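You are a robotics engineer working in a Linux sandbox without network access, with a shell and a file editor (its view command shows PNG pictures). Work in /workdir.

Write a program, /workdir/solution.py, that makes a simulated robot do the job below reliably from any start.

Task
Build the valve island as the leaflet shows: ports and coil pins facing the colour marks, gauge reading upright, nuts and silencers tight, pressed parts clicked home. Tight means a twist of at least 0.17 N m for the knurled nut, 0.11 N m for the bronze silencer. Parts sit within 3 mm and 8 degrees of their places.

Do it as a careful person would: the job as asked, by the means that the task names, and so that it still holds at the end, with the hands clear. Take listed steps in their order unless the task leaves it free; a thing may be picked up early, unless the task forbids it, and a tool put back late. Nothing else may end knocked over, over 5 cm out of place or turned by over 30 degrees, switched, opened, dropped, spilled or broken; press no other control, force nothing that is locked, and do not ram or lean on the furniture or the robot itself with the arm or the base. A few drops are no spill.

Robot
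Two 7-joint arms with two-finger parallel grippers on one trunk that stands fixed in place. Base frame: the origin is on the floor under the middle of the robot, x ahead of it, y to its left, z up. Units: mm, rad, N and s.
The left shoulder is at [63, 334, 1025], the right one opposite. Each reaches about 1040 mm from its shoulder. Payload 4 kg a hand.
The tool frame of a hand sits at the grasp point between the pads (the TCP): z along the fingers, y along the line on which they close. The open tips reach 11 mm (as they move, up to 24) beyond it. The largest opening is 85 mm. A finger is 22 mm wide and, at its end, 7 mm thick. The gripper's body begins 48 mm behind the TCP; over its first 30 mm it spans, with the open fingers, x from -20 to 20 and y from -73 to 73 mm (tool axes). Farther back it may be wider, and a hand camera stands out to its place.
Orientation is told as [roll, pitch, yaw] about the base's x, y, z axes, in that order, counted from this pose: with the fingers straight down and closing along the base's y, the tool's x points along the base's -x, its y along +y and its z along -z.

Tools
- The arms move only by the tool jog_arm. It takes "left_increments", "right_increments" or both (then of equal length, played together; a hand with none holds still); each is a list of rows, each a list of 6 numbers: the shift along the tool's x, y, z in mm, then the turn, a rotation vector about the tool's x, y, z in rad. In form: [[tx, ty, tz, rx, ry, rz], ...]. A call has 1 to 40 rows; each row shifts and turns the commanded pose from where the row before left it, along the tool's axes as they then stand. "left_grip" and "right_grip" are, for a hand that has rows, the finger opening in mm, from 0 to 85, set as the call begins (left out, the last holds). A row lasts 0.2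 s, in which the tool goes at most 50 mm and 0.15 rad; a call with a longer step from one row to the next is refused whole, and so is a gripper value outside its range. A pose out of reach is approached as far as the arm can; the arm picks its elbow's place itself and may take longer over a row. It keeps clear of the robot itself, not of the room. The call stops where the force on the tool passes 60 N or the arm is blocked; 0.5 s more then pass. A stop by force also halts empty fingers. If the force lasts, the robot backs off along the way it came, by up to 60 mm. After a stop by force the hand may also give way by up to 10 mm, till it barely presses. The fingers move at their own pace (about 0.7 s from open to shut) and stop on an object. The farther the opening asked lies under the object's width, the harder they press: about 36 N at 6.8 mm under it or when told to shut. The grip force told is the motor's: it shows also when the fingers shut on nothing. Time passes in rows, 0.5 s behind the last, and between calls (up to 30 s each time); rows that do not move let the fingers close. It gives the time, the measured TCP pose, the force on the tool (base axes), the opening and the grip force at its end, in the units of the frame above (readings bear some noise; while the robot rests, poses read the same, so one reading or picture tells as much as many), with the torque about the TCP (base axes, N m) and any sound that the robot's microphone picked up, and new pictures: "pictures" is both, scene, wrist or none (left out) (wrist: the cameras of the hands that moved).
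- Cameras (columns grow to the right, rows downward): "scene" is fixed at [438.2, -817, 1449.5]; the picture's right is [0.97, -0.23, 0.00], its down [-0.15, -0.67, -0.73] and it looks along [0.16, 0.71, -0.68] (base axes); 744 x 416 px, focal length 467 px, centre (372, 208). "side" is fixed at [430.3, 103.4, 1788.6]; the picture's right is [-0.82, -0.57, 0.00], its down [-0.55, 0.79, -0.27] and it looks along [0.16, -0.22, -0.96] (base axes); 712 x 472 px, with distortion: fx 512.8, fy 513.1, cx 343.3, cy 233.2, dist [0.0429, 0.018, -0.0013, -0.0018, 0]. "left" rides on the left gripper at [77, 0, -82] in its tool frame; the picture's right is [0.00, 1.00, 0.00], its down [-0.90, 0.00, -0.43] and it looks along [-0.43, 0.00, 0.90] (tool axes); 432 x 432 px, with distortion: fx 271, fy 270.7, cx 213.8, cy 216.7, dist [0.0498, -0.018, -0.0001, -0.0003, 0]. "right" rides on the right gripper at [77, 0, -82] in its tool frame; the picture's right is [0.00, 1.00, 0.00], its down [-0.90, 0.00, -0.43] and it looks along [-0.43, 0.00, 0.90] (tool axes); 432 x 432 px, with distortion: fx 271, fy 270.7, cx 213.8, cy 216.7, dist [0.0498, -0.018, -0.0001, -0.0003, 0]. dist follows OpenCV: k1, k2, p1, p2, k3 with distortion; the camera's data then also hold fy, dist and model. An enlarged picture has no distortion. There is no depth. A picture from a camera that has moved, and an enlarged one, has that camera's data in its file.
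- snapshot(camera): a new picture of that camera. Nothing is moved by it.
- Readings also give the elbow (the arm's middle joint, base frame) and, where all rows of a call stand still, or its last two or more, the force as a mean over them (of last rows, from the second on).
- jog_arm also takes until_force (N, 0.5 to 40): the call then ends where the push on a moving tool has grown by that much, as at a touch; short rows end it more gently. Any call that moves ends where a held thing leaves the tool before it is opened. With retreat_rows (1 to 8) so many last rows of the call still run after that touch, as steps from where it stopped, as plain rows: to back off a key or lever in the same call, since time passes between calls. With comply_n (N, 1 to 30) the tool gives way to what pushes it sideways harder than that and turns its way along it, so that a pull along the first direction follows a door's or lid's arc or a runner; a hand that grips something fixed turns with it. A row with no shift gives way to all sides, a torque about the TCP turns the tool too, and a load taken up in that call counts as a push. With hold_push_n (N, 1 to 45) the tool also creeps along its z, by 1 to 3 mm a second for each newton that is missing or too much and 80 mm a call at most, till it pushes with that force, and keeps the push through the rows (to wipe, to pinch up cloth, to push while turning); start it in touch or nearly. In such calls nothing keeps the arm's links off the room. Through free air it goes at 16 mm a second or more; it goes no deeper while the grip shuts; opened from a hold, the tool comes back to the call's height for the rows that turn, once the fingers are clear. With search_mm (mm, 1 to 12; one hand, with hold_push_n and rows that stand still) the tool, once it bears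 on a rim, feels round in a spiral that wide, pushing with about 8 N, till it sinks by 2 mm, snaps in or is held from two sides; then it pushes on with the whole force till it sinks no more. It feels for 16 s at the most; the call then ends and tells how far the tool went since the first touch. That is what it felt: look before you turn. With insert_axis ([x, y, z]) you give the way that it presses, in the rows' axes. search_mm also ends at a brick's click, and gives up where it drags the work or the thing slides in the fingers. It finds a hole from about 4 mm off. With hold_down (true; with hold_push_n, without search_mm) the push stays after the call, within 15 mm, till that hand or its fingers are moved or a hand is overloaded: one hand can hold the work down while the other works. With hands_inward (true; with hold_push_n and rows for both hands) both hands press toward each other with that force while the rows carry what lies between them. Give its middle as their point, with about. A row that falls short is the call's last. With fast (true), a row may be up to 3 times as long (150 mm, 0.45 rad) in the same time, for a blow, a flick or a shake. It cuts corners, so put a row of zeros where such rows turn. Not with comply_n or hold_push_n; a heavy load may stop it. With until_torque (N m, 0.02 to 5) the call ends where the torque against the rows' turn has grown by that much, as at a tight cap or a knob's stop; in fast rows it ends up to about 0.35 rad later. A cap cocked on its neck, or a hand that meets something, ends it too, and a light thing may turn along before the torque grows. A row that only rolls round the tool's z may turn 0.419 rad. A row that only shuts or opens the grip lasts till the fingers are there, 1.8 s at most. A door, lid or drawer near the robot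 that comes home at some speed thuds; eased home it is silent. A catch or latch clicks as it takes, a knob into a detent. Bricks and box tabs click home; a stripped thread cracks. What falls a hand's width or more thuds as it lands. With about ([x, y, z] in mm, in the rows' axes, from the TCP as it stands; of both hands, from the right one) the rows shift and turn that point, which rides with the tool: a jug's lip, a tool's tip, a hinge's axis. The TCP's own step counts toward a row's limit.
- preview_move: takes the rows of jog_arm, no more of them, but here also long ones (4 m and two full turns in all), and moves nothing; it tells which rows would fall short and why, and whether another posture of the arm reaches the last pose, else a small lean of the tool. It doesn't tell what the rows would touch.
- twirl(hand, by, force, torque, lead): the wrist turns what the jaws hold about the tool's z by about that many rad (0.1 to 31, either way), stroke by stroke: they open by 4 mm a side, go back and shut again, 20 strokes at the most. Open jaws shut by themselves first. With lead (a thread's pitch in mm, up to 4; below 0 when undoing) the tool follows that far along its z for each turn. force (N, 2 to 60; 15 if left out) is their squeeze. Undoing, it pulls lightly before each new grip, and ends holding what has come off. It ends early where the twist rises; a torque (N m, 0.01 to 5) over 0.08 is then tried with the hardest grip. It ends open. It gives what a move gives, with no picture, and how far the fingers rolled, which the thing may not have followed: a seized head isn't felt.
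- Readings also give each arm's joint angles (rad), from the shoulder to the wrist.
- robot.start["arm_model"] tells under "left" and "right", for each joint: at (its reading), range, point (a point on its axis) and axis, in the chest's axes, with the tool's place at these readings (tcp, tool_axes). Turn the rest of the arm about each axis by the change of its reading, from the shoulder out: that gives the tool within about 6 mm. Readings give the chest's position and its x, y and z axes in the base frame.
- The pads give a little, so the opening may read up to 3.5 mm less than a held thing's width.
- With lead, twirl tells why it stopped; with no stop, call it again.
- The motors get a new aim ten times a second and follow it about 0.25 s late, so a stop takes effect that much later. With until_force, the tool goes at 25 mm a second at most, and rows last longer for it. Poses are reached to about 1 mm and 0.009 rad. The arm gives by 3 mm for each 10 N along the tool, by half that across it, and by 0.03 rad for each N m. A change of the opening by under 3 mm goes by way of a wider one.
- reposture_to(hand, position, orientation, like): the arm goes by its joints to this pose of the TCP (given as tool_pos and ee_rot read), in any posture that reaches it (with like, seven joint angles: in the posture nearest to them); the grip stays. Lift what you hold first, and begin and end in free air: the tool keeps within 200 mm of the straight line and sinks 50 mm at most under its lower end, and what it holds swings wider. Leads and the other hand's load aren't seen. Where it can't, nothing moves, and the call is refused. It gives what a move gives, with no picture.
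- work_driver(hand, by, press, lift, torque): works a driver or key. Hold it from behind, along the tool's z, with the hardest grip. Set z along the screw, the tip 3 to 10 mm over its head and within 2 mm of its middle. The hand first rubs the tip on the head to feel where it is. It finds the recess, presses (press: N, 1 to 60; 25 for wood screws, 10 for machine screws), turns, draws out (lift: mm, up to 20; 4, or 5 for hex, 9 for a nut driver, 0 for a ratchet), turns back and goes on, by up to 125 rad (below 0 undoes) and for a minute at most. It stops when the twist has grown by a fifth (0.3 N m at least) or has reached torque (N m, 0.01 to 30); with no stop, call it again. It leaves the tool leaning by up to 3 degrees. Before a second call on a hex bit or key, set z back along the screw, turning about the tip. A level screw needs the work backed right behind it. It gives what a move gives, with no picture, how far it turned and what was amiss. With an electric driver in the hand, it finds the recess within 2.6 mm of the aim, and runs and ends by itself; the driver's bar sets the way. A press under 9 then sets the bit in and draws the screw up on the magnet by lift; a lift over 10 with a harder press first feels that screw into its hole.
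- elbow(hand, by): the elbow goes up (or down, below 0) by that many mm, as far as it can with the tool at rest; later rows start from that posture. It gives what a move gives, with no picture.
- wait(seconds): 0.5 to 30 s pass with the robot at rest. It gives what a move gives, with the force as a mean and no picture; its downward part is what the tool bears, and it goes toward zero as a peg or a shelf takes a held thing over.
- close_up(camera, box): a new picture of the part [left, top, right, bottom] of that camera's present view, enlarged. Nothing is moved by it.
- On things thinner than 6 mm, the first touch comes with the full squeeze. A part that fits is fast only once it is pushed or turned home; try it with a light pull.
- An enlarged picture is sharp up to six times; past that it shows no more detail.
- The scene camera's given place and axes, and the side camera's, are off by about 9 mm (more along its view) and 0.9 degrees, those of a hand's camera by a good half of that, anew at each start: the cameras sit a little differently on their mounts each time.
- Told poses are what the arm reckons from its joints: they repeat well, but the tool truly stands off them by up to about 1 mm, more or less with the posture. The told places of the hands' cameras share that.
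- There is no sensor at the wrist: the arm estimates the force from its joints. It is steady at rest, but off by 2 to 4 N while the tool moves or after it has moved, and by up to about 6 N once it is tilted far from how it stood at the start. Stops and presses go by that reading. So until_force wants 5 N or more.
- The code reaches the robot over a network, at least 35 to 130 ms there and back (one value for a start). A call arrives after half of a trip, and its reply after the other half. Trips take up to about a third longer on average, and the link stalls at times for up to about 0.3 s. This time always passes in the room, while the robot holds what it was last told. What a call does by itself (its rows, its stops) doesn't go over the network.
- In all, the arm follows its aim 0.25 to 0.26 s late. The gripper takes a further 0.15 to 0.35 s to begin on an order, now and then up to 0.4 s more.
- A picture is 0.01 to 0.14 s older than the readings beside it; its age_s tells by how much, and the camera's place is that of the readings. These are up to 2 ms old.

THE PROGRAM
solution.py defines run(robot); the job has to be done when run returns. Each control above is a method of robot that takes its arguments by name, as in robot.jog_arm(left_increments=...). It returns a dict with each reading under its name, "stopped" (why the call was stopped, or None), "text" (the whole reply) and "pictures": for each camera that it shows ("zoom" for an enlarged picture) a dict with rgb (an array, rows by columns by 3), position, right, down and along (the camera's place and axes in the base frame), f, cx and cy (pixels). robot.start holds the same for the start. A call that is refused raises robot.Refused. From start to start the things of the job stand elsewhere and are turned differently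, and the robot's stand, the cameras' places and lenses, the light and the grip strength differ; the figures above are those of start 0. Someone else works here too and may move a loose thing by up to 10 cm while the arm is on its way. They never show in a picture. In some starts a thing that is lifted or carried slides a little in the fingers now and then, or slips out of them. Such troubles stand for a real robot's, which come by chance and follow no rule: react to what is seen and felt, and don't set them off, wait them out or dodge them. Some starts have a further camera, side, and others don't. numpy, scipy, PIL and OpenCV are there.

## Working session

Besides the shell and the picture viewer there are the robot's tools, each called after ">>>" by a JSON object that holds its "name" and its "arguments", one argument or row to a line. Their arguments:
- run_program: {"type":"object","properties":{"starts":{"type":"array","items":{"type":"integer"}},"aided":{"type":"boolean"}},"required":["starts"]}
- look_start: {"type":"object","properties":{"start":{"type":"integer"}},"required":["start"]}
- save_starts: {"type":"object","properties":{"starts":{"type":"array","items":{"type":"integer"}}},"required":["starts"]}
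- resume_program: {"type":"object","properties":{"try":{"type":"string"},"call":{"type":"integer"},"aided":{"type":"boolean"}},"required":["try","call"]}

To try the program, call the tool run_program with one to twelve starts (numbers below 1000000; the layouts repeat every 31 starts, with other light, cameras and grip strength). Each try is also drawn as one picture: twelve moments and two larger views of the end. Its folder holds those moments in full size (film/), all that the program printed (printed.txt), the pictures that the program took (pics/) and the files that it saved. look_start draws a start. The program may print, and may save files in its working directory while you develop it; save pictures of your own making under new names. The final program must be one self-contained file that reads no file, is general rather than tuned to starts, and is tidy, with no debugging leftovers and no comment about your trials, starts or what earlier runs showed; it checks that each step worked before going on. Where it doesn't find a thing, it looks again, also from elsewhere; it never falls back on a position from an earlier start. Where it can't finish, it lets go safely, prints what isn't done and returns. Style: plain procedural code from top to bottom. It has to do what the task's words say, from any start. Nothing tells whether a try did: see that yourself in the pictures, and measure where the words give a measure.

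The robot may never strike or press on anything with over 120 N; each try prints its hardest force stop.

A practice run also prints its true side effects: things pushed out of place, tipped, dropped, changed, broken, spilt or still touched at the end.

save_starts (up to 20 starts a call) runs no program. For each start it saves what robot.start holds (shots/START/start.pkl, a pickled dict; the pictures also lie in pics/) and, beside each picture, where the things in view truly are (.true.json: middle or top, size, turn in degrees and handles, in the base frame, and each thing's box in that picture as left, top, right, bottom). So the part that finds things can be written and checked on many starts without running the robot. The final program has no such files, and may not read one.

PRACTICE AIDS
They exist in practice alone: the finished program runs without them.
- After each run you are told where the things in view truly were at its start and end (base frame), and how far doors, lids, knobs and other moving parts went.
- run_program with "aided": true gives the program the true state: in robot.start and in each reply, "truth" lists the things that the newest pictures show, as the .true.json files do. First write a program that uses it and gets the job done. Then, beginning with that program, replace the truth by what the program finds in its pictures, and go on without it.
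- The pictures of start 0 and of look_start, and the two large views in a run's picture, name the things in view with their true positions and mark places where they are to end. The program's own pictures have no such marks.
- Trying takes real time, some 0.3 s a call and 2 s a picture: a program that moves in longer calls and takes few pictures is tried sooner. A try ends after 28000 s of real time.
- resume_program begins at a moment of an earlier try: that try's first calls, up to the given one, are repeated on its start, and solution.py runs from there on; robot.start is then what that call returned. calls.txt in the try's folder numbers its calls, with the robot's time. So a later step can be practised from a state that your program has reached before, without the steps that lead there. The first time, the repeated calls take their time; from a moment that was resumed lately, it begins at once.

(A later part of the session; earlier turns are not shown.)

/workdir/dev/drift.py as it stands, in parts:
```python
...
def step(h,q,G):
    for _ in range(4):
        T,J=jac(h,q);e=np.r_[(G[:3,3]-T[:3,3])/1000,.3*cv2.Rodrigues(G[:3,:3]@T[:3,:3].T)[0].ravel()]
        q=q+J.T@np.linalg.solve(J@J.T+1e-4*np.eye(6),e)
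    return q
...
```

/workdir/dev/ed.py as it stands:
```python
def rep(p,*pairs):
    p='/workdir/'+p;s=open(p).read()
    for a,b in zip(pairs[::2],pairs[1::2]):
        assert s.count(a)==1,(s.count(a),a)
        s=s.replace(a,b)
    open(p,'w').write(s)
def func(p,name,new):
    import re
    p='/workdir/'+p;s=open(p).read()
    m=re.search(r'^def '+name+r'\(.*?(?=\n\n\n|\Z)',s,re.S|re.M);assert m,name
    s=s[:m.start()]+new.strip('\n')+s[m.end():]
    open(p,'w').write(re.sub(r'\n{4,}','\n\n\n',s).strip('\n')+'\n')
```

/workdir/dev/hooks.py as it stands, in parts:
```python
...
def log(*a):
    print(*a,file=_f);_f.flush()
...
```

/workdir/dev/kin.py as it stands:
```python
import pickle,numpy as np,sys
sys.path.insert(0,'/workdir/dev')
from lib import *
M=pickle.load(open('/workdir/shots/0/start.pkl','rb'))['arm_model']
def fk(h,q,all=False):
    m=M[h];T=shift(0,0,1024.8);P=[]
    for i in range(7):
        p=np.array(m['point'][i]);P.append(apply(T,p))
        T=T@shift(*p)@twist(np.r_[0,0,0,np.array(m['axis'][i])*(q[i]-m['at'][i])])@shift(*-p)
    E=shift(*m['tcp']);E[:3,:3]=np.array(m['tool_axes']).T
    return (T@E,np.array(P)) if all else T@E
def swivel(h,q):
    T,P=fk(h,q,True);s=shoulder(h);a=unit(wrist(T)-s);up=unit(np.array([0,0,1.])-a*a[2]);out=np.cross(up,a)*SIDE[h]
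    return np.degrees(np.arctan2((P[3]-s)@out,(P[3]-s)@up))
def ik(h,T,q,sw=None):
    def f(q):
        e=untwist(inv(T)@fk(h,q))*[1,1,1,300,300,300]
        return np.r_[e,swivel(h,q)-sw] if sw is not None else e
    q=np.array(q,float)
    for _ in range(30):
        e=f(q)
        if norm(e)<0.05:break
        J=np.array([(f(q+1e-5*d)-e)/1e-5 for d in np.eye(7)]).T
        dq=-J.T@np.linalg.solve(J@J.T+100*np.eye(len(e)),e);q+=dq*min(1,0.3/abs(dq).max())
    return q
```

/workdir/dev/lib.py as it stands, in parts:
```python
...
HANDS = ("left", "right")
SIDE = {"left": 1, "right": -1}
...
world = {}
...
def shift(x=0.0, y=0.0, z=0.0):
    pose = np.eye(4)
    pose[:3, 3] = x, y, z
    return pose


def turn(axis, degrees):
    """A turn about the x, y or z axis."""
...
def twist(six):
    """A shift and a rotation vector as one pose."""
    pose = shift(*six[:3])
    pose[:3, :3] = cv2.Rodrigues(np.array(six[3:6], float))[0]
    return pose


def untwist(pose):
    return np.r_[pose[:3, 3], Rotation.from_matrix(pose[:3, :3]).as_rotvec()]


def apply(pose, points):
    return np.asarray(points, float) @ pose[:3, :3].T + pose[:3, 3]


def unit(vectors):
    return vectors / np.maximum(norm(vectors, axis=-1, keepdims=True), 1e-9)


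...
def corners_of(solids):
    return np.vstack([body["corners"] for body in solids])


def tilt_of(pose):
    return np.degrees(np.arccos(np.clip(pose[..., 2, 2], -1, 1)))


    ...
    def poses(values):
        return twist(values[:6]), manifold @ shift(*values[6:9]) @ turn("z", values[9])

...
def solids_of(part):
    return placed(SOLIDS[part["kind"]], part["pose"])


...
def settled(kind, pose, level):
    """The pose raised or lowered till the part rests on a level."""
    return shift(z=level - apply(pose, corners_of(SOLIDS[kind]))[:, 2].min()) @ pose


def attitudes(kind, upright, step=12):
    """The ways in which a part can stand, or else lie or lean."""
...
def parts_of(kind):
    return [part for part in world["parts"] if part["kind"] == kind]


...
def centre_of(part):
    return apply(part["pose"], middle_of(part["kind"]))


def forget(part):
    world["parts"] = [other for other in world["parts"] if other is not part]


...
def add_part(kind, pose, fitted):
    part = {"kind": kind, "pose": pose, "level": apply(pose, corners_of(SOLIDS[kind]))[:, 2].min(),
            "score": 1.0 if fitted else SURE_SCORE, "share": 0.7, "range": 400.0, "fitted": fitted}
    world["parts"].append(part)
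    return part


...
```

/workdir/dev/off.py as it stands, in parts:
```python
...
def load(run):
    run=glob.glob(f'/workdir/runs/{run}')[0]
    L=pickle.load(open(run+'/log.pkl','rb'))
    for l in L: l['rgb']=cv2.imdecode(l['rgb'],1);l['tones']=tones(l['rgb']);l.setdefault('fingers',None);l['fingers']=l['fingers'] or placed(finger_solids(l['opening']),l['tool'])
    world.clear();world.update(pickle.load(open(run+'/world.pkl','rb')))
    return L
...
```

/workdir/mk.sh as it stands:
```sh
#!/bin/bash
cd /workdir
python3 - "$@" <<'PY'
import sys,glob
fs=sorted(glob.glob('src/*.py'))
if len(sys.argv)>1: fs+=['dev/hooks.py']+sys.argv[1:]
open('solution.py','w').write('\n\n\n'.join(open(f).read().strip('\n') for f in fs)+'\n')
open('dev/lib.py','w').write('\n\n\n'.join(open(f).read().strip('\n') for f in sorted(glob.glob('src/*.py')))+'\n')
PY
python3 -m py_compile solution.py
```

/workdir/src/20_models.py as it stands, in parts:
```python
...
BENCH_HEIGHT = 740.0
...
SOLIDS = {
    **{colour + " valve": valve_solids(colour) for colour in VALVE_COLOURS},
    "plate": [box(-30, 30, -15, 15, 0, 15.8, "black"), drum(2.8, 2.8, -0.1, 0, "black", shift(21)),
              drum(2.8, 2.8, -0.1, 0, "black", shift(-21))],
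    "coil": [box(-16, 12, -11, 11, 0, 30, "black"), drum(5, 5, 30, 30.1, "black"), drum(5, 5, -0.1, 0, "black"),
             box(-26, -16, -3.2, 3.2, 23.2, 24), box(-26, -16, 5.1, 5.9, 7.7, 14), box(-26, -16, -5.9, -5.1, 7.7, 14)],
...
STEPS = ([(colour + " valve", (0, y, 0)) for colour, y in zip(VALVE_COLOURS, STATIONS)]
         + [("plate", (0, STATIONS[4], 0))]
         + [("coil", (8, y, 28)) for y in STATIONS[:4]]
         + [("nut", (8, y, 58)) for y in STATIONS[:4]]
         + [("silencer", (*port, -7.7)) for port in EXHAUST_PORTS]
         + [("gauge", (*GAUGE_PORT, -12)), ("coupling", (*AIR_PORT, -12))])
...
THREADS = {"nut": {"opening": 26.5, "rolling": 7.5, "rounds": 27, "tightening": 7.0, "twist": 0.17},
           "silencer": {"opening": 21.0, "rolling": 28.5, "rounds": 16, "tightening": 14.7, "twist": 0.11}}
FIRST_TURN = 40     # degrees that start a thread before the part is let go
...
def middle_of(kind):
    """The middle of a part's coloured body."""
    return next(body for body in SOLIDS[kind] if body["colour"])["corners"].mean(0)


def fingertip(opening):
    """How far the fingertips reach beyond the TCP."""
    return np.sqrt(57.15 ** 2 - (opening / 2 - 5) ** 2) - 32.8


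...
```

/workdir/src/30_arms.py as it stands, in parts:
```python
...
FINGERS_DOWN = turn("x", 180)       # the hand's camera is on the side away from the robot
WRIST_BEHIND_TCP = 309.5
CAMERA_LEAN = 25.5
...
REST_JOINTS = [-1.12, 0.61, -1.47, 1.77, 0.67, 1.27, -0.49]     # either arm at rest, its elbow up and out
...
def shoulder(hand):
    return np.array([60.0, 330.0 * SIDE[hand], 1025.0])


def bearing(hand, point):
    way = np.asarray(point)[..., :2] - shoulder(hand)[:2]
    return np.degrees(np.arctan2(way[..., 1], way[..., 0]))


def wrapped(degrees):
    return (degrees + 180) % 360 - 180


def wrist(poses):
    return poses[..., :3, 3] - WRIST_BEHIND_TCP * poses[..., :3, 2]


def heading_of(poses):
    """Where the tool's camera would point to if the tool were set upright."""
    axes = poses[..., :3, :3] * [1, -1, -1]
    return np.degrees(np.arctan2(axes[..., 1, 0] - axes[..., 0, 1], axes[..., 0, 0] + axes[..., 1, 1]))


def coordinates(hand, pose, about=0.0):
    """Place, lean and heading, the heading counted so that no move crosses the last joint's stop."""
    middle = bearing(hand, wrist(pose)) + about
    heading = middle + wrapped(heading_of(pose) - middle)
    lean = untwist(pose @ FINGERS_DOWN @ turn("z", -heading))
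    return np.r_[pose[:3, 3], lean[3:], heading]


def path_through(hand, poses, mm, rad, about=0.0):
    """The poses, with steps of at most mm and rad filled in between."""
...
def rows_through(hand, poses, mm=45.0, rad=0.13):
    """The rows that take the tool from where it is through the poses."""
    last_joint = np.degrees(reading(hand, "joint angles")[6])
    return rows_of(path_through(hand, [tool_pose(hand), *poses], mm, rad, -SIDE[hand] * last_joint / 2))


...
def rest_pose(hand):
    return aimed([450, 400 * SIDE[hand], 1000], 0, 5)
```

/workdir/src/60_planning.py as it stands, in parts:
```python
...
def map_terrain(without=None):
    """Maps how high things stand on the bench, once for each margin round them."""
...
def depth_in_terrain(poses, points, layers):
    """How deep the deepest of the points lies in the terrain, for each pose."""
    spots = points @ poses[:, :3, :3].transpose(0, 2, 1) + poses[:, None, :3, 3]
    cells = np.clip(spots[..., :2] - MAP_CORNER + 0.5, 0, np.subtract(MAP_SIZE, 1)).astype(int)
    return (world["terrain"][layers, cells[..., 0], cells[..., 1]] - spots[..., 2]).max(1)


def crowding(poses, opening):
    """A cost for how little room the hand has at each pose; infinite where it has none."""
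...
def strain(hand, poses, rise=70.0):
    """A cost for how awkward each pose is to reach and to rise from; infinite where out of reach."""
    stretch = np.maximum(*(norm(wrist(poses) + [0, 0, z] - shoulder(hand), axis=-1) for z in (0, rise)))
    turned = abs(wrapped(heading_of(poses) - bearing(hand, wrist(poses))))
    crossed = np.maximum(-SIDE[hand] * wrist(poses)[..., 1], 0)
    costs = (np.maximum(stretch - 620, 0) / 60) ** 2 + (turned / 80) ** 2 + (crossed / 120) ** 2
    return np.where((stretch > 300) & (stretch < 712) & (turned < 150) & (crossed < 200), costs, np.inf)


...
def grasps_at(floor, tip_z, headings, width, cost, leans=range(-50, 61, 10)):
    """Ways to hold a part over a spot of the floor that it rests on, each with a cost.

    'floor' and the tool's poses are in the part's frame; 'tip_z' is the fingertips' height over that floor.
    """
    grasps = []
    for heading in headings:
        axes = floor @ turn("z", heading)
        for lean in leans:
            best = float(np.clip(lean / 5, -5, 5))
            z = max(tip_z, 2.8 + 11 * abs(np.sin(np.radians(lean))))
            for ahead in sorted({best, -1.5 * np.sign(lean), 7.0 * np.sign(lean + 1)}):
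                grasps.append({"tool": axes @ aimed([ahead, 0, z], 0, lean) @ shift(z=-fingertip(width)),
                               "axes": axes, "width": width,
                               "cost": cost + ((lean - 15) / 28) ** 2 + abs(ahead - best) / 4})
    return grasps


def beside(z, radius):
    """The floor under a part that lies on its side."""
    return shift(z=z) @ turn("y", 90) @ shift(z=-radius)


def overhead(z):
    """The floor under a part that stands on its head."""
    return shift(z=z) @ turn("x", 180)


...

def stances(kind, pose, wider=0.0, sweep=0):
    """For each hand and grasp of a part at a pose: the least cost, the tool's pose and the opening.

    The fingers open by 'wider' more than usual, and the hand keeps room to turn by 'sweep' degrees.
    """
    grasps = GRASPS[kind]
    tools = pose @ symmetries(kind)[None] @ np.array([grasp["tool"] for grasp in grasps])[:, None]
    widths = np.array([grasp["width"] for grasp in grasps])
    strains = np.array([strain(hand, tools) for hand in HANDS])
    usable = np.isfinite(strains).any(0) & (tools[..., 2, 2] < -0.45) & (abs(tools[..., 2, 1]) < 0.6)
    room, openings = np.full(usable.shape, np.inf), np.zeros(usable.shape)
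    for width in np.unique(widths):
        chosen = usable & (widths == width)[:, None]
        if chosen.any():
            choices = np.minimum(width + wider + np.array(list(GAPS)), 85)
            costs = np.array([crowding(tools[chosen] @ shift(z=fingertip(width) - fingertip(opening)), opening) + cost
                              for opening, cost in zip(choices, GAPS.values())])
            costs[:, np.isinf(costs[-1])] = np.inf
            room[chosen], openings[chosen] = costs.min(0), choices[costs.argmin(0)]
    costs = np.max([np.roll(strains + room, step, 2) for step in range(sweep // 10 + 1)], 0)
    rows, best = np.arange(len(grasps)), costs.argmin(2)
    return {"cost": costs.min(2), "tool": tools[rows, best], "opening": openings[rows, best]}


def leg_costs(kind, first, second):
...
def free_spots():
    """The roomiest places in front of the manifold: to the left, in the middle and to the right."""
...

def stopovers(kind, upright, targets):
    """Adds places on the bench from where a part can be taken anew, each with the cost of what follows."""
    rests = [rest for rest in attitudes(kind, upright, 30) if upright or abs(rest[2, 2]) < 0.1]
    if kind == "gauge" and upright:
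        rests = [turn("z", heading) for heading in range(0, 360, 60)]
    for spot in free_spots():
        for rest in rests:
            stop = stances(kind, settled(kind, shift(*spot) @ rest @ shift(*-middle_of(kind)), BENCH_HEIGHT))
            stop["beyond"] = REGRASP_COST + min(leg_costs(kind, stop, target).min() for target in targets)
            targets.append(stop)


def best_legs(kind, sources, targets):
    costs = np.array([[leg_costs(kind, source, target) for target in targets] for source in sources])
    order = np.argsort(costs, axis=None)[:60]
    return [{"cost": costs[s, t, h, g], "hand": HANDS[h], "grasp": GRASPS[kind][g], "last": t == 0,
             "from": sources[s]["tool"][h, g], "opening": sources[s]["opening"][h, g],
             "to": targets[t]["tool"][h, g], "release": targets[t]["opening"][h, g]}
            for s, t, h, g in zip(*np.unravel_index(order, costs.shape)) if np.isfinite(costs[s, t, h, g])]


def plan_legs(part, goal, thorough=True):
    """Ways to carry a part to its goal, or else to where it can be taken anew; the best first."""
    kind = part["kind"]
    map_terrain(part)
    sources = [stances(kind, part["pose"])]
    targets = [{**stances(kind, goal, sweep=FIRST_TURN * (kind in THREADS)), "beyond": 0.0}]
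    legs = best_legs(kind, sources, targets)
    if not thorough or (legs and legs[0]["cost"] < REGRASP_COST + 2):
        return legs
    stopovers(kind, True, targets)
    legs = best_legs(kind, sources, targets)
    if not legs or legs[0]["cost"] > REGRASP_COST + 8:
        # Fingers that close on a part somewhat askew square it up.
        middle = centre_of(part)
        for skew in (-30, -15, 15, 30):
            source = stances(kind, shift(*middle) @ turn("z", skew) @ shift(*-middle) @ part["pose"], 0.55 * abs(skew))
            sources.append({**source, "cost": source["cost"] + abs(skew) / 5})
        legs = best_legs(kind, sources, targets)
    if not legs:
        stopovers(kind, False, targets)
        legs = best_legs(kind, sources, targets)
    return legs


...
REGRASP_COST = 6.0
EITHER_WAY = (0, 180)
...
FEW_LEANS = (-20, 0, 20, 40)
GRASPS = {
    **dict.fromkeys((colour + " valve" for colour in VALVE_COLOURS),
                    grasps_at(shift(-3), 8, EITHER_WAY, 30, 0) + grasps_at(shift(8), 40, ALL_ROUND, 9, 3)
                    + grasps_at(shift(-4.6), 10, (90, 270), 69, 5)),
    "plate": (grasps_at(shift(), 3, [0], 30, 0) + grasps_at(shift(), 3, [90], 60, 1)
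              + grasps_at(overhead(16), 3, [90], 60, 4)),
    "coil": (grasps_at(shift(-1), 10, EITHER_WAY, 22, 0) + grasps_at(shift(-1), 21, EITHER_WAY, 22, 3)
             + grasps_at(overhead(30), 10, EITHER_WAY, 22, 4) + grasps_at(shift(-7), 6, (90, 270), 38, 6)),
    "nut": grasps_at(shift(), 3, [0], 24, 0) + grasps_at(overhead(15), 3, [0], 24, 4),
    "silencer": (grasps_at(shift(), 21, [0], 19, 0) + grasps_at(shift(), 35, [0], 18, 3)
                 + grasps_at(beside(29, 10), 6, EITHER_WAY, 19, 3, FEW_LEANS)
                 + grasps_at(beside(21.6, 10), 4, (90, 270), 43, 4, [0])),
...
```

View /workdir/pics/m.png

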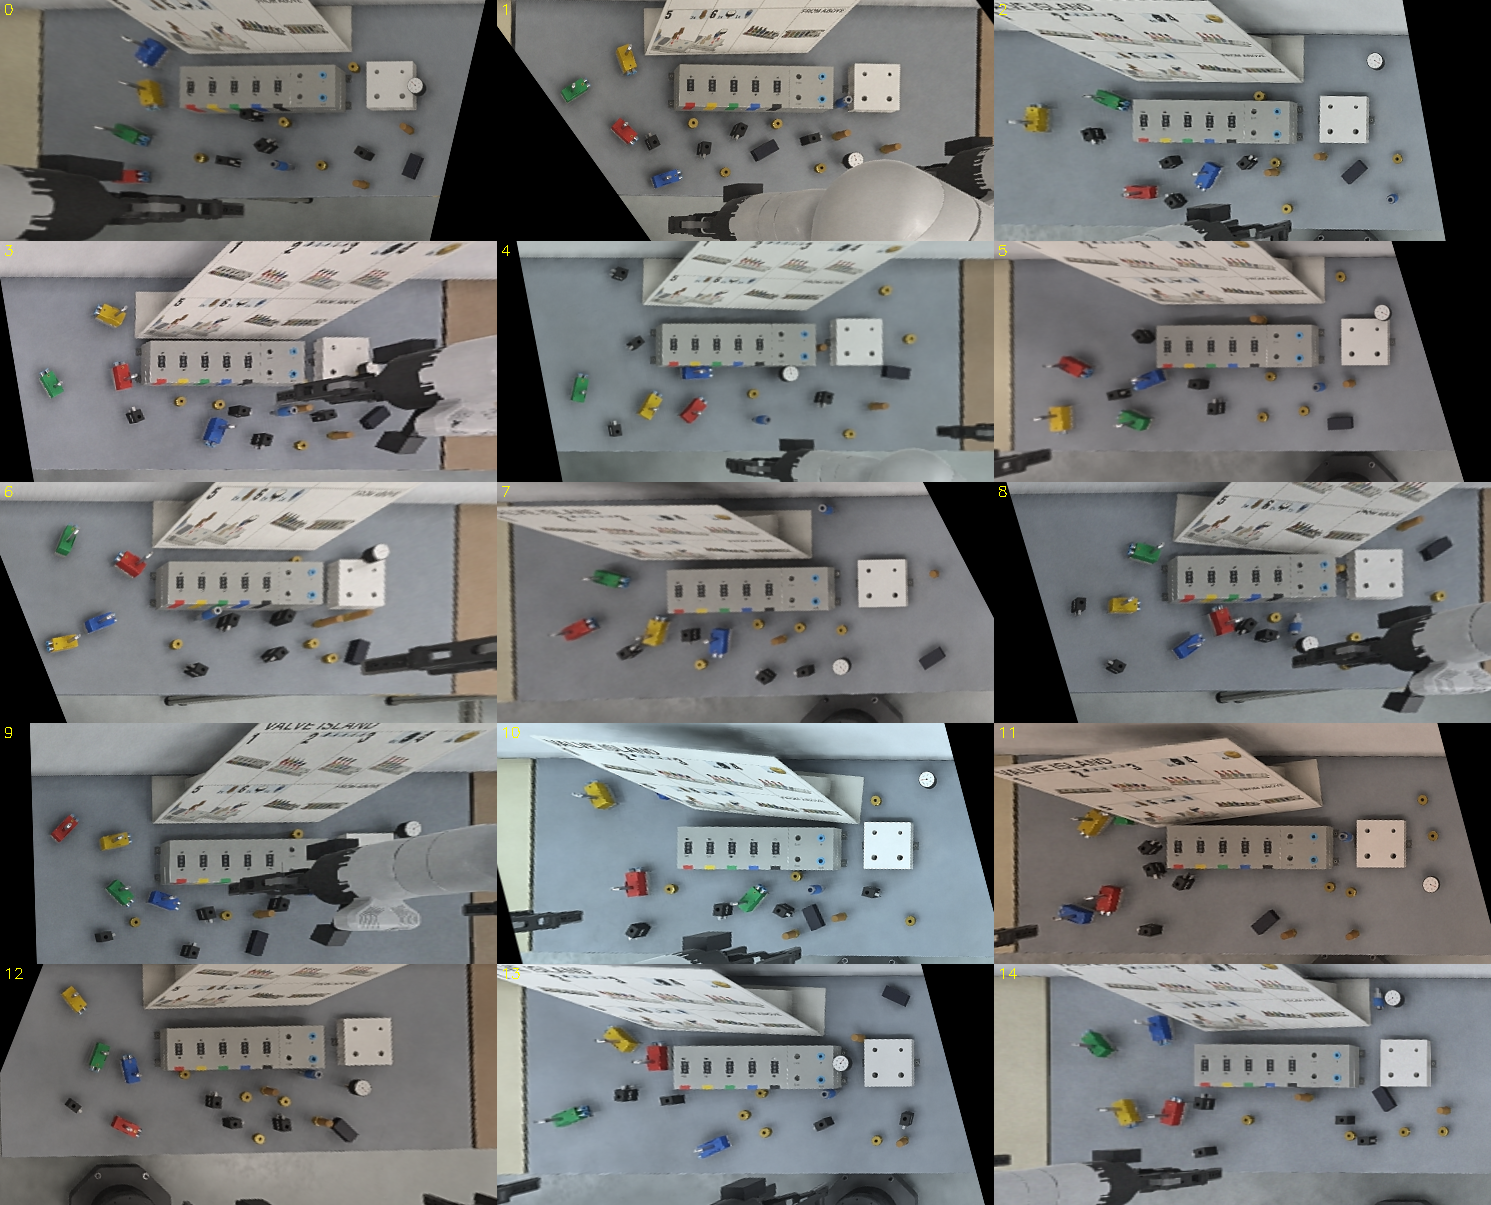

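```bash
cd /workdir && cat > /tmp/a.py <<'E'
import sys;sys.path.insert(0,'/workdir/dev')
from kin import *
np.set_printoptions(suppress=True,precision=1,linewidth=200)
exec(open('/workdir/dev/drift.py').read().split("run='012")[0])
h='right'
# min-norm run from rest, turning the tool about its own axis, for several body tilts
for p in ((730,-100),(500,-250),(850,-400)):
  for tiltdir,tilt in ((0,0),(0,15),(0,35),(90,20),(-90,20),(-90,40),(180,15)):
    b=bearing(h,p);row=[]
    for sg in (1,-1):
        q=np.array(REST_JOINTS);T=rest_pose(h);lim=None
        B=shift(*p,770)@turn('z',b+tiltdir)@turn('y',-tilt)@turn('z',-tiltdir)
        for G in path_through(h,[T,B@FINGERS_DOWN],20,.1)[1:]: q=step(h,q,G)
        s0=swivel(h,q)
        for a in range(0,300,5):
            q=step(h,q,B@turn('z',sg*a)@FINGERS_DOWN)
            if abs(q[6])>3.0: break
        row.append(round(sg*a+b-bearing(h,wrist(B@FINGERS_DOWN))))
    print(p,tiltdir,tilt,'range',row,'mid',sum(row)//2,'sw',round(s0),q)
E
python3 /tmp/a.py
```

```text
(730, -100) 0 0 range [190, -165] mid 12 sw 59 [ 0.2  1.3 -0.7  0.5  0.7  1.4 -3.1]
(730, -100) 0 15 range [210, -150] mid 30 sw 54 [ 0.1  1.1 -0.6  1.1  0.7  0.8 -3. ]
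(730, -100) 0 35 range [250, -105] mid 72 sw 41 [-0.2  1.2 -1.   1.5  1.8  0.7 -3.1]
(730, -100) 90 20 range [188, -167] mid 10 sw 68 [ 0.   1.4 -0.9  0.4  0.5  1.4 -3.1]
(730, -100) -90 20 range [187, -163] mid 12 sw 50 [ 0.4  1.4 -0.7  0.4  1.   1.5 -3. ]
(730, -100) -90 40 range [169, -176] mid -4 sw 81 [ 0.6  1.6 -0.7 -0.   1.4  1.7 -3. ]
(730, -100) 180 15 range [160, -145] mid 7 sw -127 [-0.1  1.4 -1.4  1.2  1.2  1.7 -3.2]
(500, -250) 0 0 range [235, -150] mid 42 sw 46 [-0.1  0.8 -0.4  1.8  0.5  0.6 -3. ]
(500, -250) 0 15 range [250, -100] mid 75 sw 36 [-0.3  0.8 -0.7  2.1  1.4  0.5 -3. ]
(500, -250) 0 35 range [295, -65] mid 115 sw 43 [-0.6  1.2 -1.2  2.4  2.3  1.2 -3. ]
(500, -250) 90 20 range [238, -182] mid 28 sw 58 [-0.3  0.8 -0.3  1.8 -0.2  0.6 -3. ]
(500, -250) -90 20 range [232, -128] mid 52 sw 40 [ 0.1  0.8 -0.5  1.8  0.9  0.9 -3. ]
(500, -250) -90 40 range [231, -129] mid 51 sw 37 [ 0.3  1.  -0.5  1.7  1.1  1.3 -3.1]
(500, -250) 180 15 range [230, -160] mid 35 sw 51 [-0.   0.9 -0.3  1.5  0.3  1.  -3. ]
(850, -400) 0 0 range [145, -160] mid -8 sw 61 [-0.4  1.3 -1.   0.9  0.9  1.3 -3.2]
(850, -400) 0 15 range [190, -165] mid 12 sw 59 [-0.2  1.4 -0.8  0.5  0.8  1.2 -3.1]
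(850, -400) 0 35 range [225, -130] mid 47 sw 47 [-0.4  1.2 -0.6  1.2  1.2  0.5 -3.1]
(850, -400) 90 20 range [153, -177] mid -12 sw -112 [-0.8  1.4 -1.4  1.5  0.9  1.1 -3.8]
(850, -400) -90 20 range [172, -143] mid 14 sw -136 [-0.4  1.1 -0.9  1.6  1.2  1.3 -3.3]
(850, -400) -90 40 range [126, -144] mid -9 sw 44 [-0.   1.1 -0.4  1.2  1.   1.3 -3.1]
(850, -400) 180 15 range [0, 0] mid 0 sw -171 [ 10.5  -3.   -0.2  -6.5 -10.1  24.7  -7.3]
```

```bash
cd /workdir && cat > /tmp/e.py <<'E'
import sys;sys.path.insert(0,'/workdir/dev')
from ed import *
rep('src/30_arms.py','WRIST_BEHIND_TCP = 309.5','UPPER_ARM = 421.0\nFOREARM = 314.5\nWRIST_BEHIND_TCP = 309.5')
func('src/30_arms.py','coordinates','''
def wrist_turn(hand, poses):
    """How far the last joint is turned at each pose, if the elbow stands up and out."""
    way = wrist(poses) - shoulder(hand)
    span = np.clip(norm(way, axis=-1, keepdims=True), 250, 725)
    outward = unit(np.cross([0, 0, SIDE[hand]], way))
    to_elbow = unit(outward + SIDE[hand] * np.cross(unit(way), outward))
    along = (span ** 2 + FOREARM ** 2 - UPPER_ARM ** 2) / (2 * span)
    forearm = along * unit(way) - np.sqrt(FOREARM ** 2 - along ** 2) * to_elbow
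    return np.degrees(np.arctan2(*(np.sum(forearm * poses[..., :3, axis], -1) for axis in (1, 0))))


def coordinates(hand, pose, turned=None):
    """Place, lean and heading, the heading counted so that no move crosses the last joint's stop."""
    turned = wrist_turn(hand, pose) if turned is None else turned
    middle = bearing(hand, wrist(pose)) - 50 * SIDE[hand]
    heading = middle + wrapped(heading_of(pose) - turned - middle) + turned
    lean = untwist(pose @ FINGERS_DOWN @ turn("z", -heading))
    return np.r_[pose[:3, 3], lean[3:], heading]
''')
func('src/30_arms.py','path_through','''
def path_through(hand, poses, mm, rad, turned=None):
    """The poses, with steps of at most mm and rad filled in between."""
    stages = [coordinates(hand, poses[0], turned)]
    for pose in poses[1:]:
        first = stages[-1]
        way = coordinates(hand, pose) - first
        if abs(wrapped(way[6])) < 35:
            way[6] = wrapped(way[6])
        count = int(np.ceil(max(norm(way[:3]) / mm, (norm(way[3:6]) + abs(np.radians(way[6]))) / rad) - 1e-6))
        stages += [first + way * (i + 1) / count for i in range(count)]
    return [twist(stage) @ turn("z", stage[6]) @ FINGERS_DOWN for stage in stages]
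''')
rep('src/30_arms.py','-SIDE[hand] * last_joint / 2','-SIDE[hand] * last_joint')
rep('src/60_planning.py','turned = abs(wrapped(heading_of(poses) - bearing(hand, wrist(poses))))','turned = abs(wrist_turn(hand, poses))',
 '(turned / 80) ** 2','(turned / 110) ** 4','(turned < 150)','(turned < 160)')
E
python3 /tmp/e.py && ./mk.sh dev/none.py && cat > /tmp/a.py <<'E'
import sys,re;sys.path.insert(0,'/workdir/dev')
from kin import *
import glob
E=[];S=[]
for f in glob.glob('/workdir/runs/013*/log.txt'):
    for l in open(f):
        m=re.search(r"#(\d+) (\S+) \{'(left|right)'.* q \[([^]]*)\]",l)
        if m and 'travel' in m[2]:
            q=[float(x) for x in m[4].split()];h=m[3]
            E.append(wrapped(wrist_turn(h,fk(h,q))+SIDE[h]*np.degrees(q[6]))*SIDE[h]);S.append(swivel(h,q))
print(np.percentile(E,[0,2,10,50,90,98,100]).round(),np.percentile(S,[0,2,10,50,90,98,100]).round())
E
python3 /tmp/a.py; grep -c "fall short" runs/013*/log.txt; grep -c "'like'" runs/013*/log.txt; grep -h "fall short" runs/013*/log.txt | sed -E 's/.*\(row [0-9]+: //; s/;.*//' | sort | uniq -c
cat > dev/mc.py <<'E'
"""feasibility maps for single parts near the fixtures"""
import sys;sys.path.insert(0,'/workdir/dev')
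from off import *
def scene(kind,mx,my,lx,ly=-52,upto=None):
    world.clear();b=shift(mx,my,776);world.update(bench=b,leaflet=b@shift(lx,ly,-36)@turn('y',15),parts=[])
    last=max(i for i,(k,_) in enumerate(STEPS) if k==kind)
    for k,p in STEPS[:last if upto is None else upto]: add_part(k,b@shift(*p),True)
    return b@shift(*STEPS[last][1])
if __name__=='__main__':
  for kind in sys.argv[1].split(','):
    for lx in (92,104):
      for upto in (None,0):
        scene(kind,718,24,lx,upto=upto);map_terrain()
        for x in (65,72,79):
            r=[]
            for y in range(120,-330,-30):
                c=(stances(kind,world['bench']@shift(x,y,-36))['cost']).min();r.append(' .' if np.isinf(c) else f'{c:2.0f}')
            print(kind,lx,upto or ('bare' if upto==0 else 'full'),x,' '.join(r))
E
python3 dev/mc.py nut,silencer
```

```text
[-44. -26. -16.   1.  10.  20.  68.] [-37.  15.  23.  41.  73.  92. 102.]
runs/013_start15/log.txt:0
runs/013_start2/log.txt:0
runs/013_start3/log.txt:0
runs/013_start5/log.txt:0
runs/013_start8/log.txt:0
runs/013_start9/log.txt:0
runs/013_start15/log.txt:10
runs/013_start2/log.txt:8
runs/013_start3/log.txt:7
runs/013_start5/log.txt:6
runs/013_start8/log.txt:9
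runs/013_start9/log.txt:12
nut 92 full 65  .  .  .  .  .  .  .  .  .  .  .  .  9  2  0
nut 92 full 72  .  .  .  .  .  .  .  .  .  . 10 10  9  2  0
nut 92 full 79  .  .  .  .  .  .  .  .  .  . 11 10 10  0  0
nut 92 bare 65  .  .  .  .  .  .  .  .  .  .  .  .  9  2  0
nut 92 bare 72 11  .  .  .  .  .  .  .  .  . 10 10  9  2  0
nut 92 bare 79  .  .  .  .  .  .  .  .  .  . 11 10 10  0  0
nut 104 full 65  .  .  .  .  .  .  .  .  .  .  .  .  6  1  0
nut 104 full 72  .  .  .  .  .  .  .  .  .  .  7  7  6  1  0
nut 104 full 79  .  .  .  .  .  .  .  .  .  8  7  6  4  0  0
nut 104 bare 65  .  .  .  .  .  .  .  .  .  .  .  .  6  1  0
nut 104 bare 72 11  .  .  .  .  .  .  .  .  .  7  7  6  1  0
nut 104 bare 79  8  8  8  9  9  .  9  9  8  8  7  6  4  0  0
silencer 92 full 65  5  6  6  6  7  7  7  6  4  3  3  0  0  0  0
silencer 92 full 72  5  6  6  6  7  7  7  6  0  2  0  0  0  0  0
silencer 92 full 79  7  8  8  8  9 10  9  6  1  0  0  0  0  0  0
silencer 92 bare 65  0  0  0  0  0  0  0  0  0  0  0  0  0  0  0
silencer 92 bare 72  0  0  0  0  0  0  0  0  0  0  0  0  0  0  0
silencer 92 bare 79  0  0  0  0  0  0  0  0  0  0  0  0  0  0  0
silencer 104 full 65  5  5  6  6  7  7  7  6  4  0  2  0  0  0  0
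silencer 104 full 72  5  6  6  6  7  7  6  6  0  2  0  0  0  0  0
silencer 104 full 79  5  6  6  6  7  7  6  2  0  0  0  0  0  0  0
silencer 104 bare 65  0  0  0  0  0  0  0  0  0  0  0  0  0  0  0
silencer 104 bare 72  0  0  0  0  0  0  0  0  0  0  0  0  0  0  0
silencer 104 bare 79  0  0  0  0  0  0  0  0  0  0  0  0  0  0  0
```

```bash
cd /workdir && cat > /tmp/e.py <<'E'
import sys;sys.path.insert(0,'/workdir/dev')
from ed import *
rep('src/60_planning.py','''    "nut": grasps_at(shift(), 3, [0], 24, 0) + grasps_at(overhead(15), 3, [0], 24, 4),
    "silencer": (grasps_at(shift(), 21, [0], 19, 0) + grasps_at(shift(), 35, [0], 18, 3)
                 + grasps_at(beside(29, 10), 6, EITHER_WAY, 19, 3, FEW_LEANS)''',
'''    "nut": (grasps_at(shift(), 3, [0], 24, 0) + grasps_at(shift(), 8.5, [0], 24, 2.5, range(-25, 31, 5))
            + grasps_at(overhead(15), 3, [0], 24, 4)),
    "silencer": (grasps_at(shift(), 21, [0], 20, 0) + grasps_at(shift(), 35, [0], 19, 3)
                 + grasps_at(beside(29, 10), 6, EITHER_WAY, 20, 3, FEW_LEANS)''',
'7.0 * np.sign(lean + 1)','8.0 * np.sign(lean + 1)',
'''

GAPS = ''','''

def plan_nudges(part):
    """Ways to push a part that can't be gripped to where it can, with shut fingers; the best first."""
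    corners, middle = corners_of(solids_of(part)), centre_of(part)
    choices = [(turn("z", toward) @ turn("y", lean) @ turn("z", square - toward), lean, aside)
               for lean in (0, 10, 20, 30, 45) for toward in range(0, 360 if lean else 1, 30)
               for square in (0, 90, 180, 270) for aside in (0, -6, 6, -11, 11)]
    nudges = []
    for heading in range(0, 360, 15):
        frame = shift(*middle[:2], part["level"]) @ turn("z", heading + heading_of(world["bench"] @ FINGERS_DOWN))
        behind = apply(inv(frame), corners)[:, 0].min() - 14
        nudges.append({"way": frame[:3, 0], "tools": np.array([
            frame @ shift(behind, aside, 4 + lean / 5) @ attitude @ FINGERS_DOWN @ shift(z=-fingertip(0))
            for attitude, lean, aside in choices])})
    map_terrain()
    for nudge in nudges:
        nudge["costs"] = crowding(nudge["tools"], 0) + [lean / 20 + abs(aside) / 3 for _, lean, aside in choices]
    map_terrain(part)
    plans = []
    for nudge in nudges:
        fits = np.isfinite(nudge["costs"])
        tools, costs = nudge["tools"][fits], nudge["costs"][fits]
        costs = np.array([costs + strain(hand, tools) for hand in HANDS])
        for length in range(20, 301, 20):
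            push = shift(*length * nudge["way"])
            if not np.isfinite(costs).any() or depth_in_terrain((shift(z=7) @ push)[None], 0.7 * corners + 0.3 * middle, 0) > 0:
                break
            room = crowding(push @ tools, 0)
            costs = np.maximum(costs, [room + strain(hand, push @ tools) for hand in HANDS])
            after = stances(part["kind"], push @ part["pose"])["cost"].min()
            h, index = np.unravel_index(costs.argmin(), costs.shape)
            plans.append({"cost": costs.min() + after + length / 30, "hand": HANDS[h], "from": tools[index],
                          "to": shift(*5 * nudge["way"]) @ push @ tools[index], "push": push})
            if after < 3:
                break
    return sorted((plan for plan in plans if np.isfinite(plan["cost"])), key=lambda plan: plan["cost"])


GAPS = ''')
E
python3 /tmp/e.py && ./mk.sh dev/none.py && python3 dev/mc.py nut && cat > /tmp/a.py <<'E'
import sys;sys.path.insert(0,'/workdir/dev')
from mc import *
def show(p):
    t=time.time();P=plan_nudges(p)
    print(round(time.time()-t),'s',[(round(a['cost'],1),a['hand'][0],a['push'][:2,3].round().tolist(),round(heading_of(a['from'])),a['from'][:3,2].round(2).tolist()) for a in P[:3]])
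world.update(pickle.load(open('dev/w14.pkl','rb')));forget(parts_of('gauge')[0]);show(parts_of('coupling')[0])
for mx,my,lx,x,y in ((668,74,92,66,-159),(718,24,92,66,-159),(768,-26,100,66,-159),(768,74,100,70,-200),(668,24,95,70,-60)):
    scene('nut',mx,my,lx);p=add_part('nut',world['bench']@shift(x,y,-36),False);map_terrain(p)
    print(mx,my,lx,x,y,'grasp',stances('nut',p['pose'])['cost'].min());show(p)
E
python3 /tmp/a.py
```

```text
nut 92 full 65  .  .  .  .  .  .  .  .  .  .  7  7  5  2  0
nut 92 full 72  .  .  .  .  .  .  .  .  .  6  5  5  4  2  0
nut 92 full 79  .  .  .  .  .  .  .  .  .  6  5  5  5  0  0
nut 92 bare 65  7  .  .  .  .  .  .  .  .  .  7  7  5  2  0
nut 92 bare 72  6  6  6  .  .  .  .  .  6  6  5  5  4  2  0
nut 92 bare 79  5  6  6  .  .  .  .  6  6  6  5  5  5  0  0
nut 104 full 65  .  .  .  .  .  .  .  .  .  .  7  7  5  1  0
nut 104 full 72  .  .  .  .  .  .  .  . 12  6  5  5  3  0  0
nut 104 full 79  .  .  .  .  .  .  .  .  7  4  4  3  3  0  0
nut 104 bare 65  6  .  .  .  .  .  .  .  .  .  7  7  5  1  0
nut 104 bare 72  5  6  6  .  .  .  . 13  6  6  5  5  3  0  0
nut 104 bare 79  4  4  5  5  6  .  6  5  5  4  4  3  3  0  0
2 s [(np.float64(12.5), 'r', [-40.0, -1.0], -89, [0.61, 0.36, -0.71]), (np.float64(14.7), 'r', [-78.0, 20.0], -104, [0.68, 0.19, -0.71]), (np.float64(15.8), 'r', [-58.0, 15.0], -104, [0.68, 0.19, -0.71])]
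668 74 92 66 -159 grasp 4.900412745038548
1 s [(np.float64(16.6), 'r', [-0.0, -20.0], -180, [0.15, 0.09, -0.98]), (np.float64(16.8), 'r', [-0.0, -80.0], -180, [0.15, 0.09, -0.98]), (np.float64(17.1), 'r', [-0.0, -40.0], -180, [0.15, 0.09, -0.98])]
718 24 92 66 -159 grasp 10.653807474144095
1 s []
768 -26 100 66 -159 grasp inf
1 s []
768 74 100 70 -200 grasp inf
1 s []
668 24 95 70 -60 grasp inf
1 s []
```

```bash
cd /workdir && cat > /tmp/e.py <<'E'
import sys;sys.path.insert(0,'/workdir/dev')
from ed import *
rep('src/60_planning.py','''            + grasps_at(overhead(15), 3, [0], 24, 4)),''',
'''            + grasps_at(shift(2), 14, [0], 24, 4, (20, 22, 24, 27, 30)) + grasps_at(overhead(15), 3, [0], 24, 4)),''',
'''              + grasps_at(overhead(16), 3, [90], 60, 4)),''','''              + grasps_at(shift(y=4), 13, [90], 60, 4, (20, 24, 30)) + grasps_at(overhead(16), 3, [90], 60, 4)),''',
'''"axes": axes, "width": width,''','''"axes": axes, "width": width, "firm": cost < 4,''',
'''def stances(kind, pose, wider=0.0, sweep=0):''','''def stances(kind, pose, wanted=True, wider=0.0, sweep=0):''',
'''For each hand and grasp of a part''','''For each hand and wanted grasp of a part''',
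'''    room, openings =''','''    usable &= np.reshape(wanted, (-1, 1))
    room, openings =''',
'''            costs = np.array([crowding(tools[chosen] @ shift(z=fingertip(width) - fingertip(opening)), opening) + cost
                              for opening, cost in zip(choices, GAPS.values())])
            costs[:, np.isinf(costs[-1])] = np.inf
''','''            costs = np.full((len(choices), chosen.sum()), np.inf)
            for row, opening, cost in zip(costs, choices, GAPS.values()):
                tight = costs.min(0) > cost
                row[tight] = cost + crowding(tools[chosen][tight] @ shift(z=fingertip(width) - fingertip(opening)), opening)
''',
'''            choices = np.minimum(width + wider''','''            chosen[chosen] = np.isfinite(crowding(tools[chosen], width + 2))
            choices = np.minimum(width + wider''')
func('src/60_planning.py','stopovers','''
def possible(stops):
    """Which grasps either hand can take at one of the stops."""
    return np.isfinite([stop["cost"] for stop in stops]).any((0, 1))


def add_stopovers(kind, upright, sources, targets):
    """Adds places on the bench from where a part can be taken anew, each with the cost of what follows."""
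    rests = [rest for rest in attitudes(kind, upright, 30 if upright else 60) if upright or abs(rest[2, 2]) < 0.1]
    if kind == "gauge" and upright:
        rests = [turn("z", heading) for heading in range(0, 360, 60)]
    wanted = possible(sources + targets)
    for spot in free_spots():
        for rest in rests:
            pose = settled(kind, shift(*spot) @ rest @ shift(*-middle_of(kind)), BENCH_HEIGHT)
            stop = stances(kind, pose, wanted)
            stop["beyond"] = REGRASP_COST + min(leg_costs(kind, stop, target).min() for target in targets)
            targets.append(stop)
''')
func('src/60_planning.py','plan_legs','''
def plan_legs(part, goal, thorough=True, direct=True):
    """Ways to carry a part to its goal, or else to where it can be taken anew; the best first."""
    kind = part["kind"]
    direct = direct and not (kind == "gauge" and tilt_of(part["pose"]) > 45)
    map_terrain(part)
    sources = [stances(kind, part["pose"])]
    firm = [grasp["firm"] for grasp in GRASPS[kind]]
    targets = [{**stances(kind, goal, firm, sweep=FIRST_TURN * (kind in THREADS)), "beyond": 0.0}]
    legs = best_legs(kind, sources, targets, direct)
    if not thorough or (legs and legs[0]["cost"] < REGRASP_COST + 2):
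        return legs
    if sources[0]["cost"].min() > 5:
        # Fingers that close on a part somewhat askew square it up.
        middle = centre_of(part)
        for skew in (-30, -15, 15, 30):
            askew = shift(*middle) @ turn("z", skew) @ shift(*-middle) @ part["pose"]
            source = stances(kind, askew, wider=0.55 * abs(skew))
            sources.append({**source, "cost": source["cost"] + abs(skew) / 4})
    for upright in (True, False):
        if possible(sources).any() and (upright or not legs):
            add_stopovers(kind, upright, sources, targets)
            legs = best_legs(kind, sources, targets, direct)
    return legs
''')
rep('src/60_planning.py','def best_legs(kind, sources, targets):','def best_legs(kind, sources, targets, direct):',
'''    order = np.argsort(costs, axis=None)[:60]''','''    if not direct:
        costs[:, 0] = np.inf
    order = np.argsort(costs, axis=None)[:60]''')
E
python3 /tmp/e.py && ./mk.sh dev/none.py && python3 dev/mc.py nut && cat > dev/mc2.py <<'E'
import sys;sys.path.insert(0,'/workdir/dev')
from mc import *
rng=np.random.default_rng(int(sys.argv[1]));lying=int(sys.argv[2])
for kind in sys.argv[4:]:
    n=0;bad=[];nud=0;st=0;T=[]
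    while n<int(sys.argv[3]):
        mx,my,lx=rng.choice([618,668,718,768]),rng.choice([-76,-26,24,74]),rng.uniform(92,108)
        goal=scene(kind,mx,my,lx,upto=None if lying else 0);map_terrain()
        x,y=rng.uniform(-100,min(200,900-mx)),rng.uniform(-480,300)
        A=[a for a in attitudes(kind,not lying,360) if not lying or a[2,2]<.1];a=A[rng.integers(len(A))];h=rng.uniform(0,360)
        pose=settled(kind,world['bench']@shift(x,y)@turn('z',h)@a@shift(*-middle_of(kind)),740)
        pts=np.vstack([b['edges'][:,:3] for b in SOLIDS[kind]])
        if depth_in_terrain((shift(z=2)@pose)[None],pts,0)>0 or depth_in_terrain(np.array([shift(a,b,8)@pose for a in(-15,15) for b in(-25,25)]),pts,5).max()<0: continue
        n+=1;p=add_part(kind,pose,False);t=time.time();L=plan_legs(p,goal)
        if not L:
            if plan_nudges(p): nud+=1
            else: bad.append(f'({mx},{my} {x:.0f},{y:.0f} h{h:.0f} t{tilt_of(pose):.0f})')
        elif not L[0]['last']: st+=1
        T.append(time.time()-t)
    print(kind,'staged',st,'nudged',nud,'bad',len(bad),f't {np.mean(T):.1f} {max(T):.1f}',*bad[:8],flush=True)
E
export OMP_NUM_THREADS=1 OPENBLAS_NUM_THREADS=1; (python3 dev/mc2.py 0 0 40 nut coil plate "blue valve" gauge coupling > /tmp/o1 2>&1 & python3 dev/mc2.py 0 1 25 silencer coupling coil "blue valve" nut plate gauge > /tmp/o2 2>&1; wait); cat /tmp/o1; echo; cat /tmp/o2
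```

```text
nut 92 full 65  .  .  .  .  .  .  .  .  .  5  5  5  5  0  0
nut 92 full 72  .  .  .  .  .  .  .  .  .  5  5  5  4  2  0
nut 92 full 79  .  .  .  .  .  .  .  .  .  6  5  5  5  0  0
nut 92 bare 65  5  5  5  6  6  6  6  6  5  5  5  5  5  0  0
nut 92 bare 72  5  5  5  5  6  6  6  5  5  5  5  5  4  2  0
nut 92 bare 79  5  6  6  .  .  .  .  6  6  6  5  5  5  0  0
nut 104 full 65  .  .  .  .  .  .  .  .  .  2  2  2  2  0  0
nut 104 full 72  .  .  .  .  .  .  .  .  6  2  2  2  2  0  0
nut 104 full 79  .  .  .  .  .  .  .  .  5  2  2  2  2  0  0
nut 104 bare 65  2  2  2  2  3  3  2  2  2  2  2  2  2  0  0
nut 104 bare 72  2  2  2  2  3  3  2  2  2  2  2  2  2  0  0
nut 104 bare 79  2  2  2  2  2  2  2  2  2  2  2  2  2  0  0
Still running in the background as job /tmp/bash_jobs.1000/9a8ddb030de4 (pid 3789).
```

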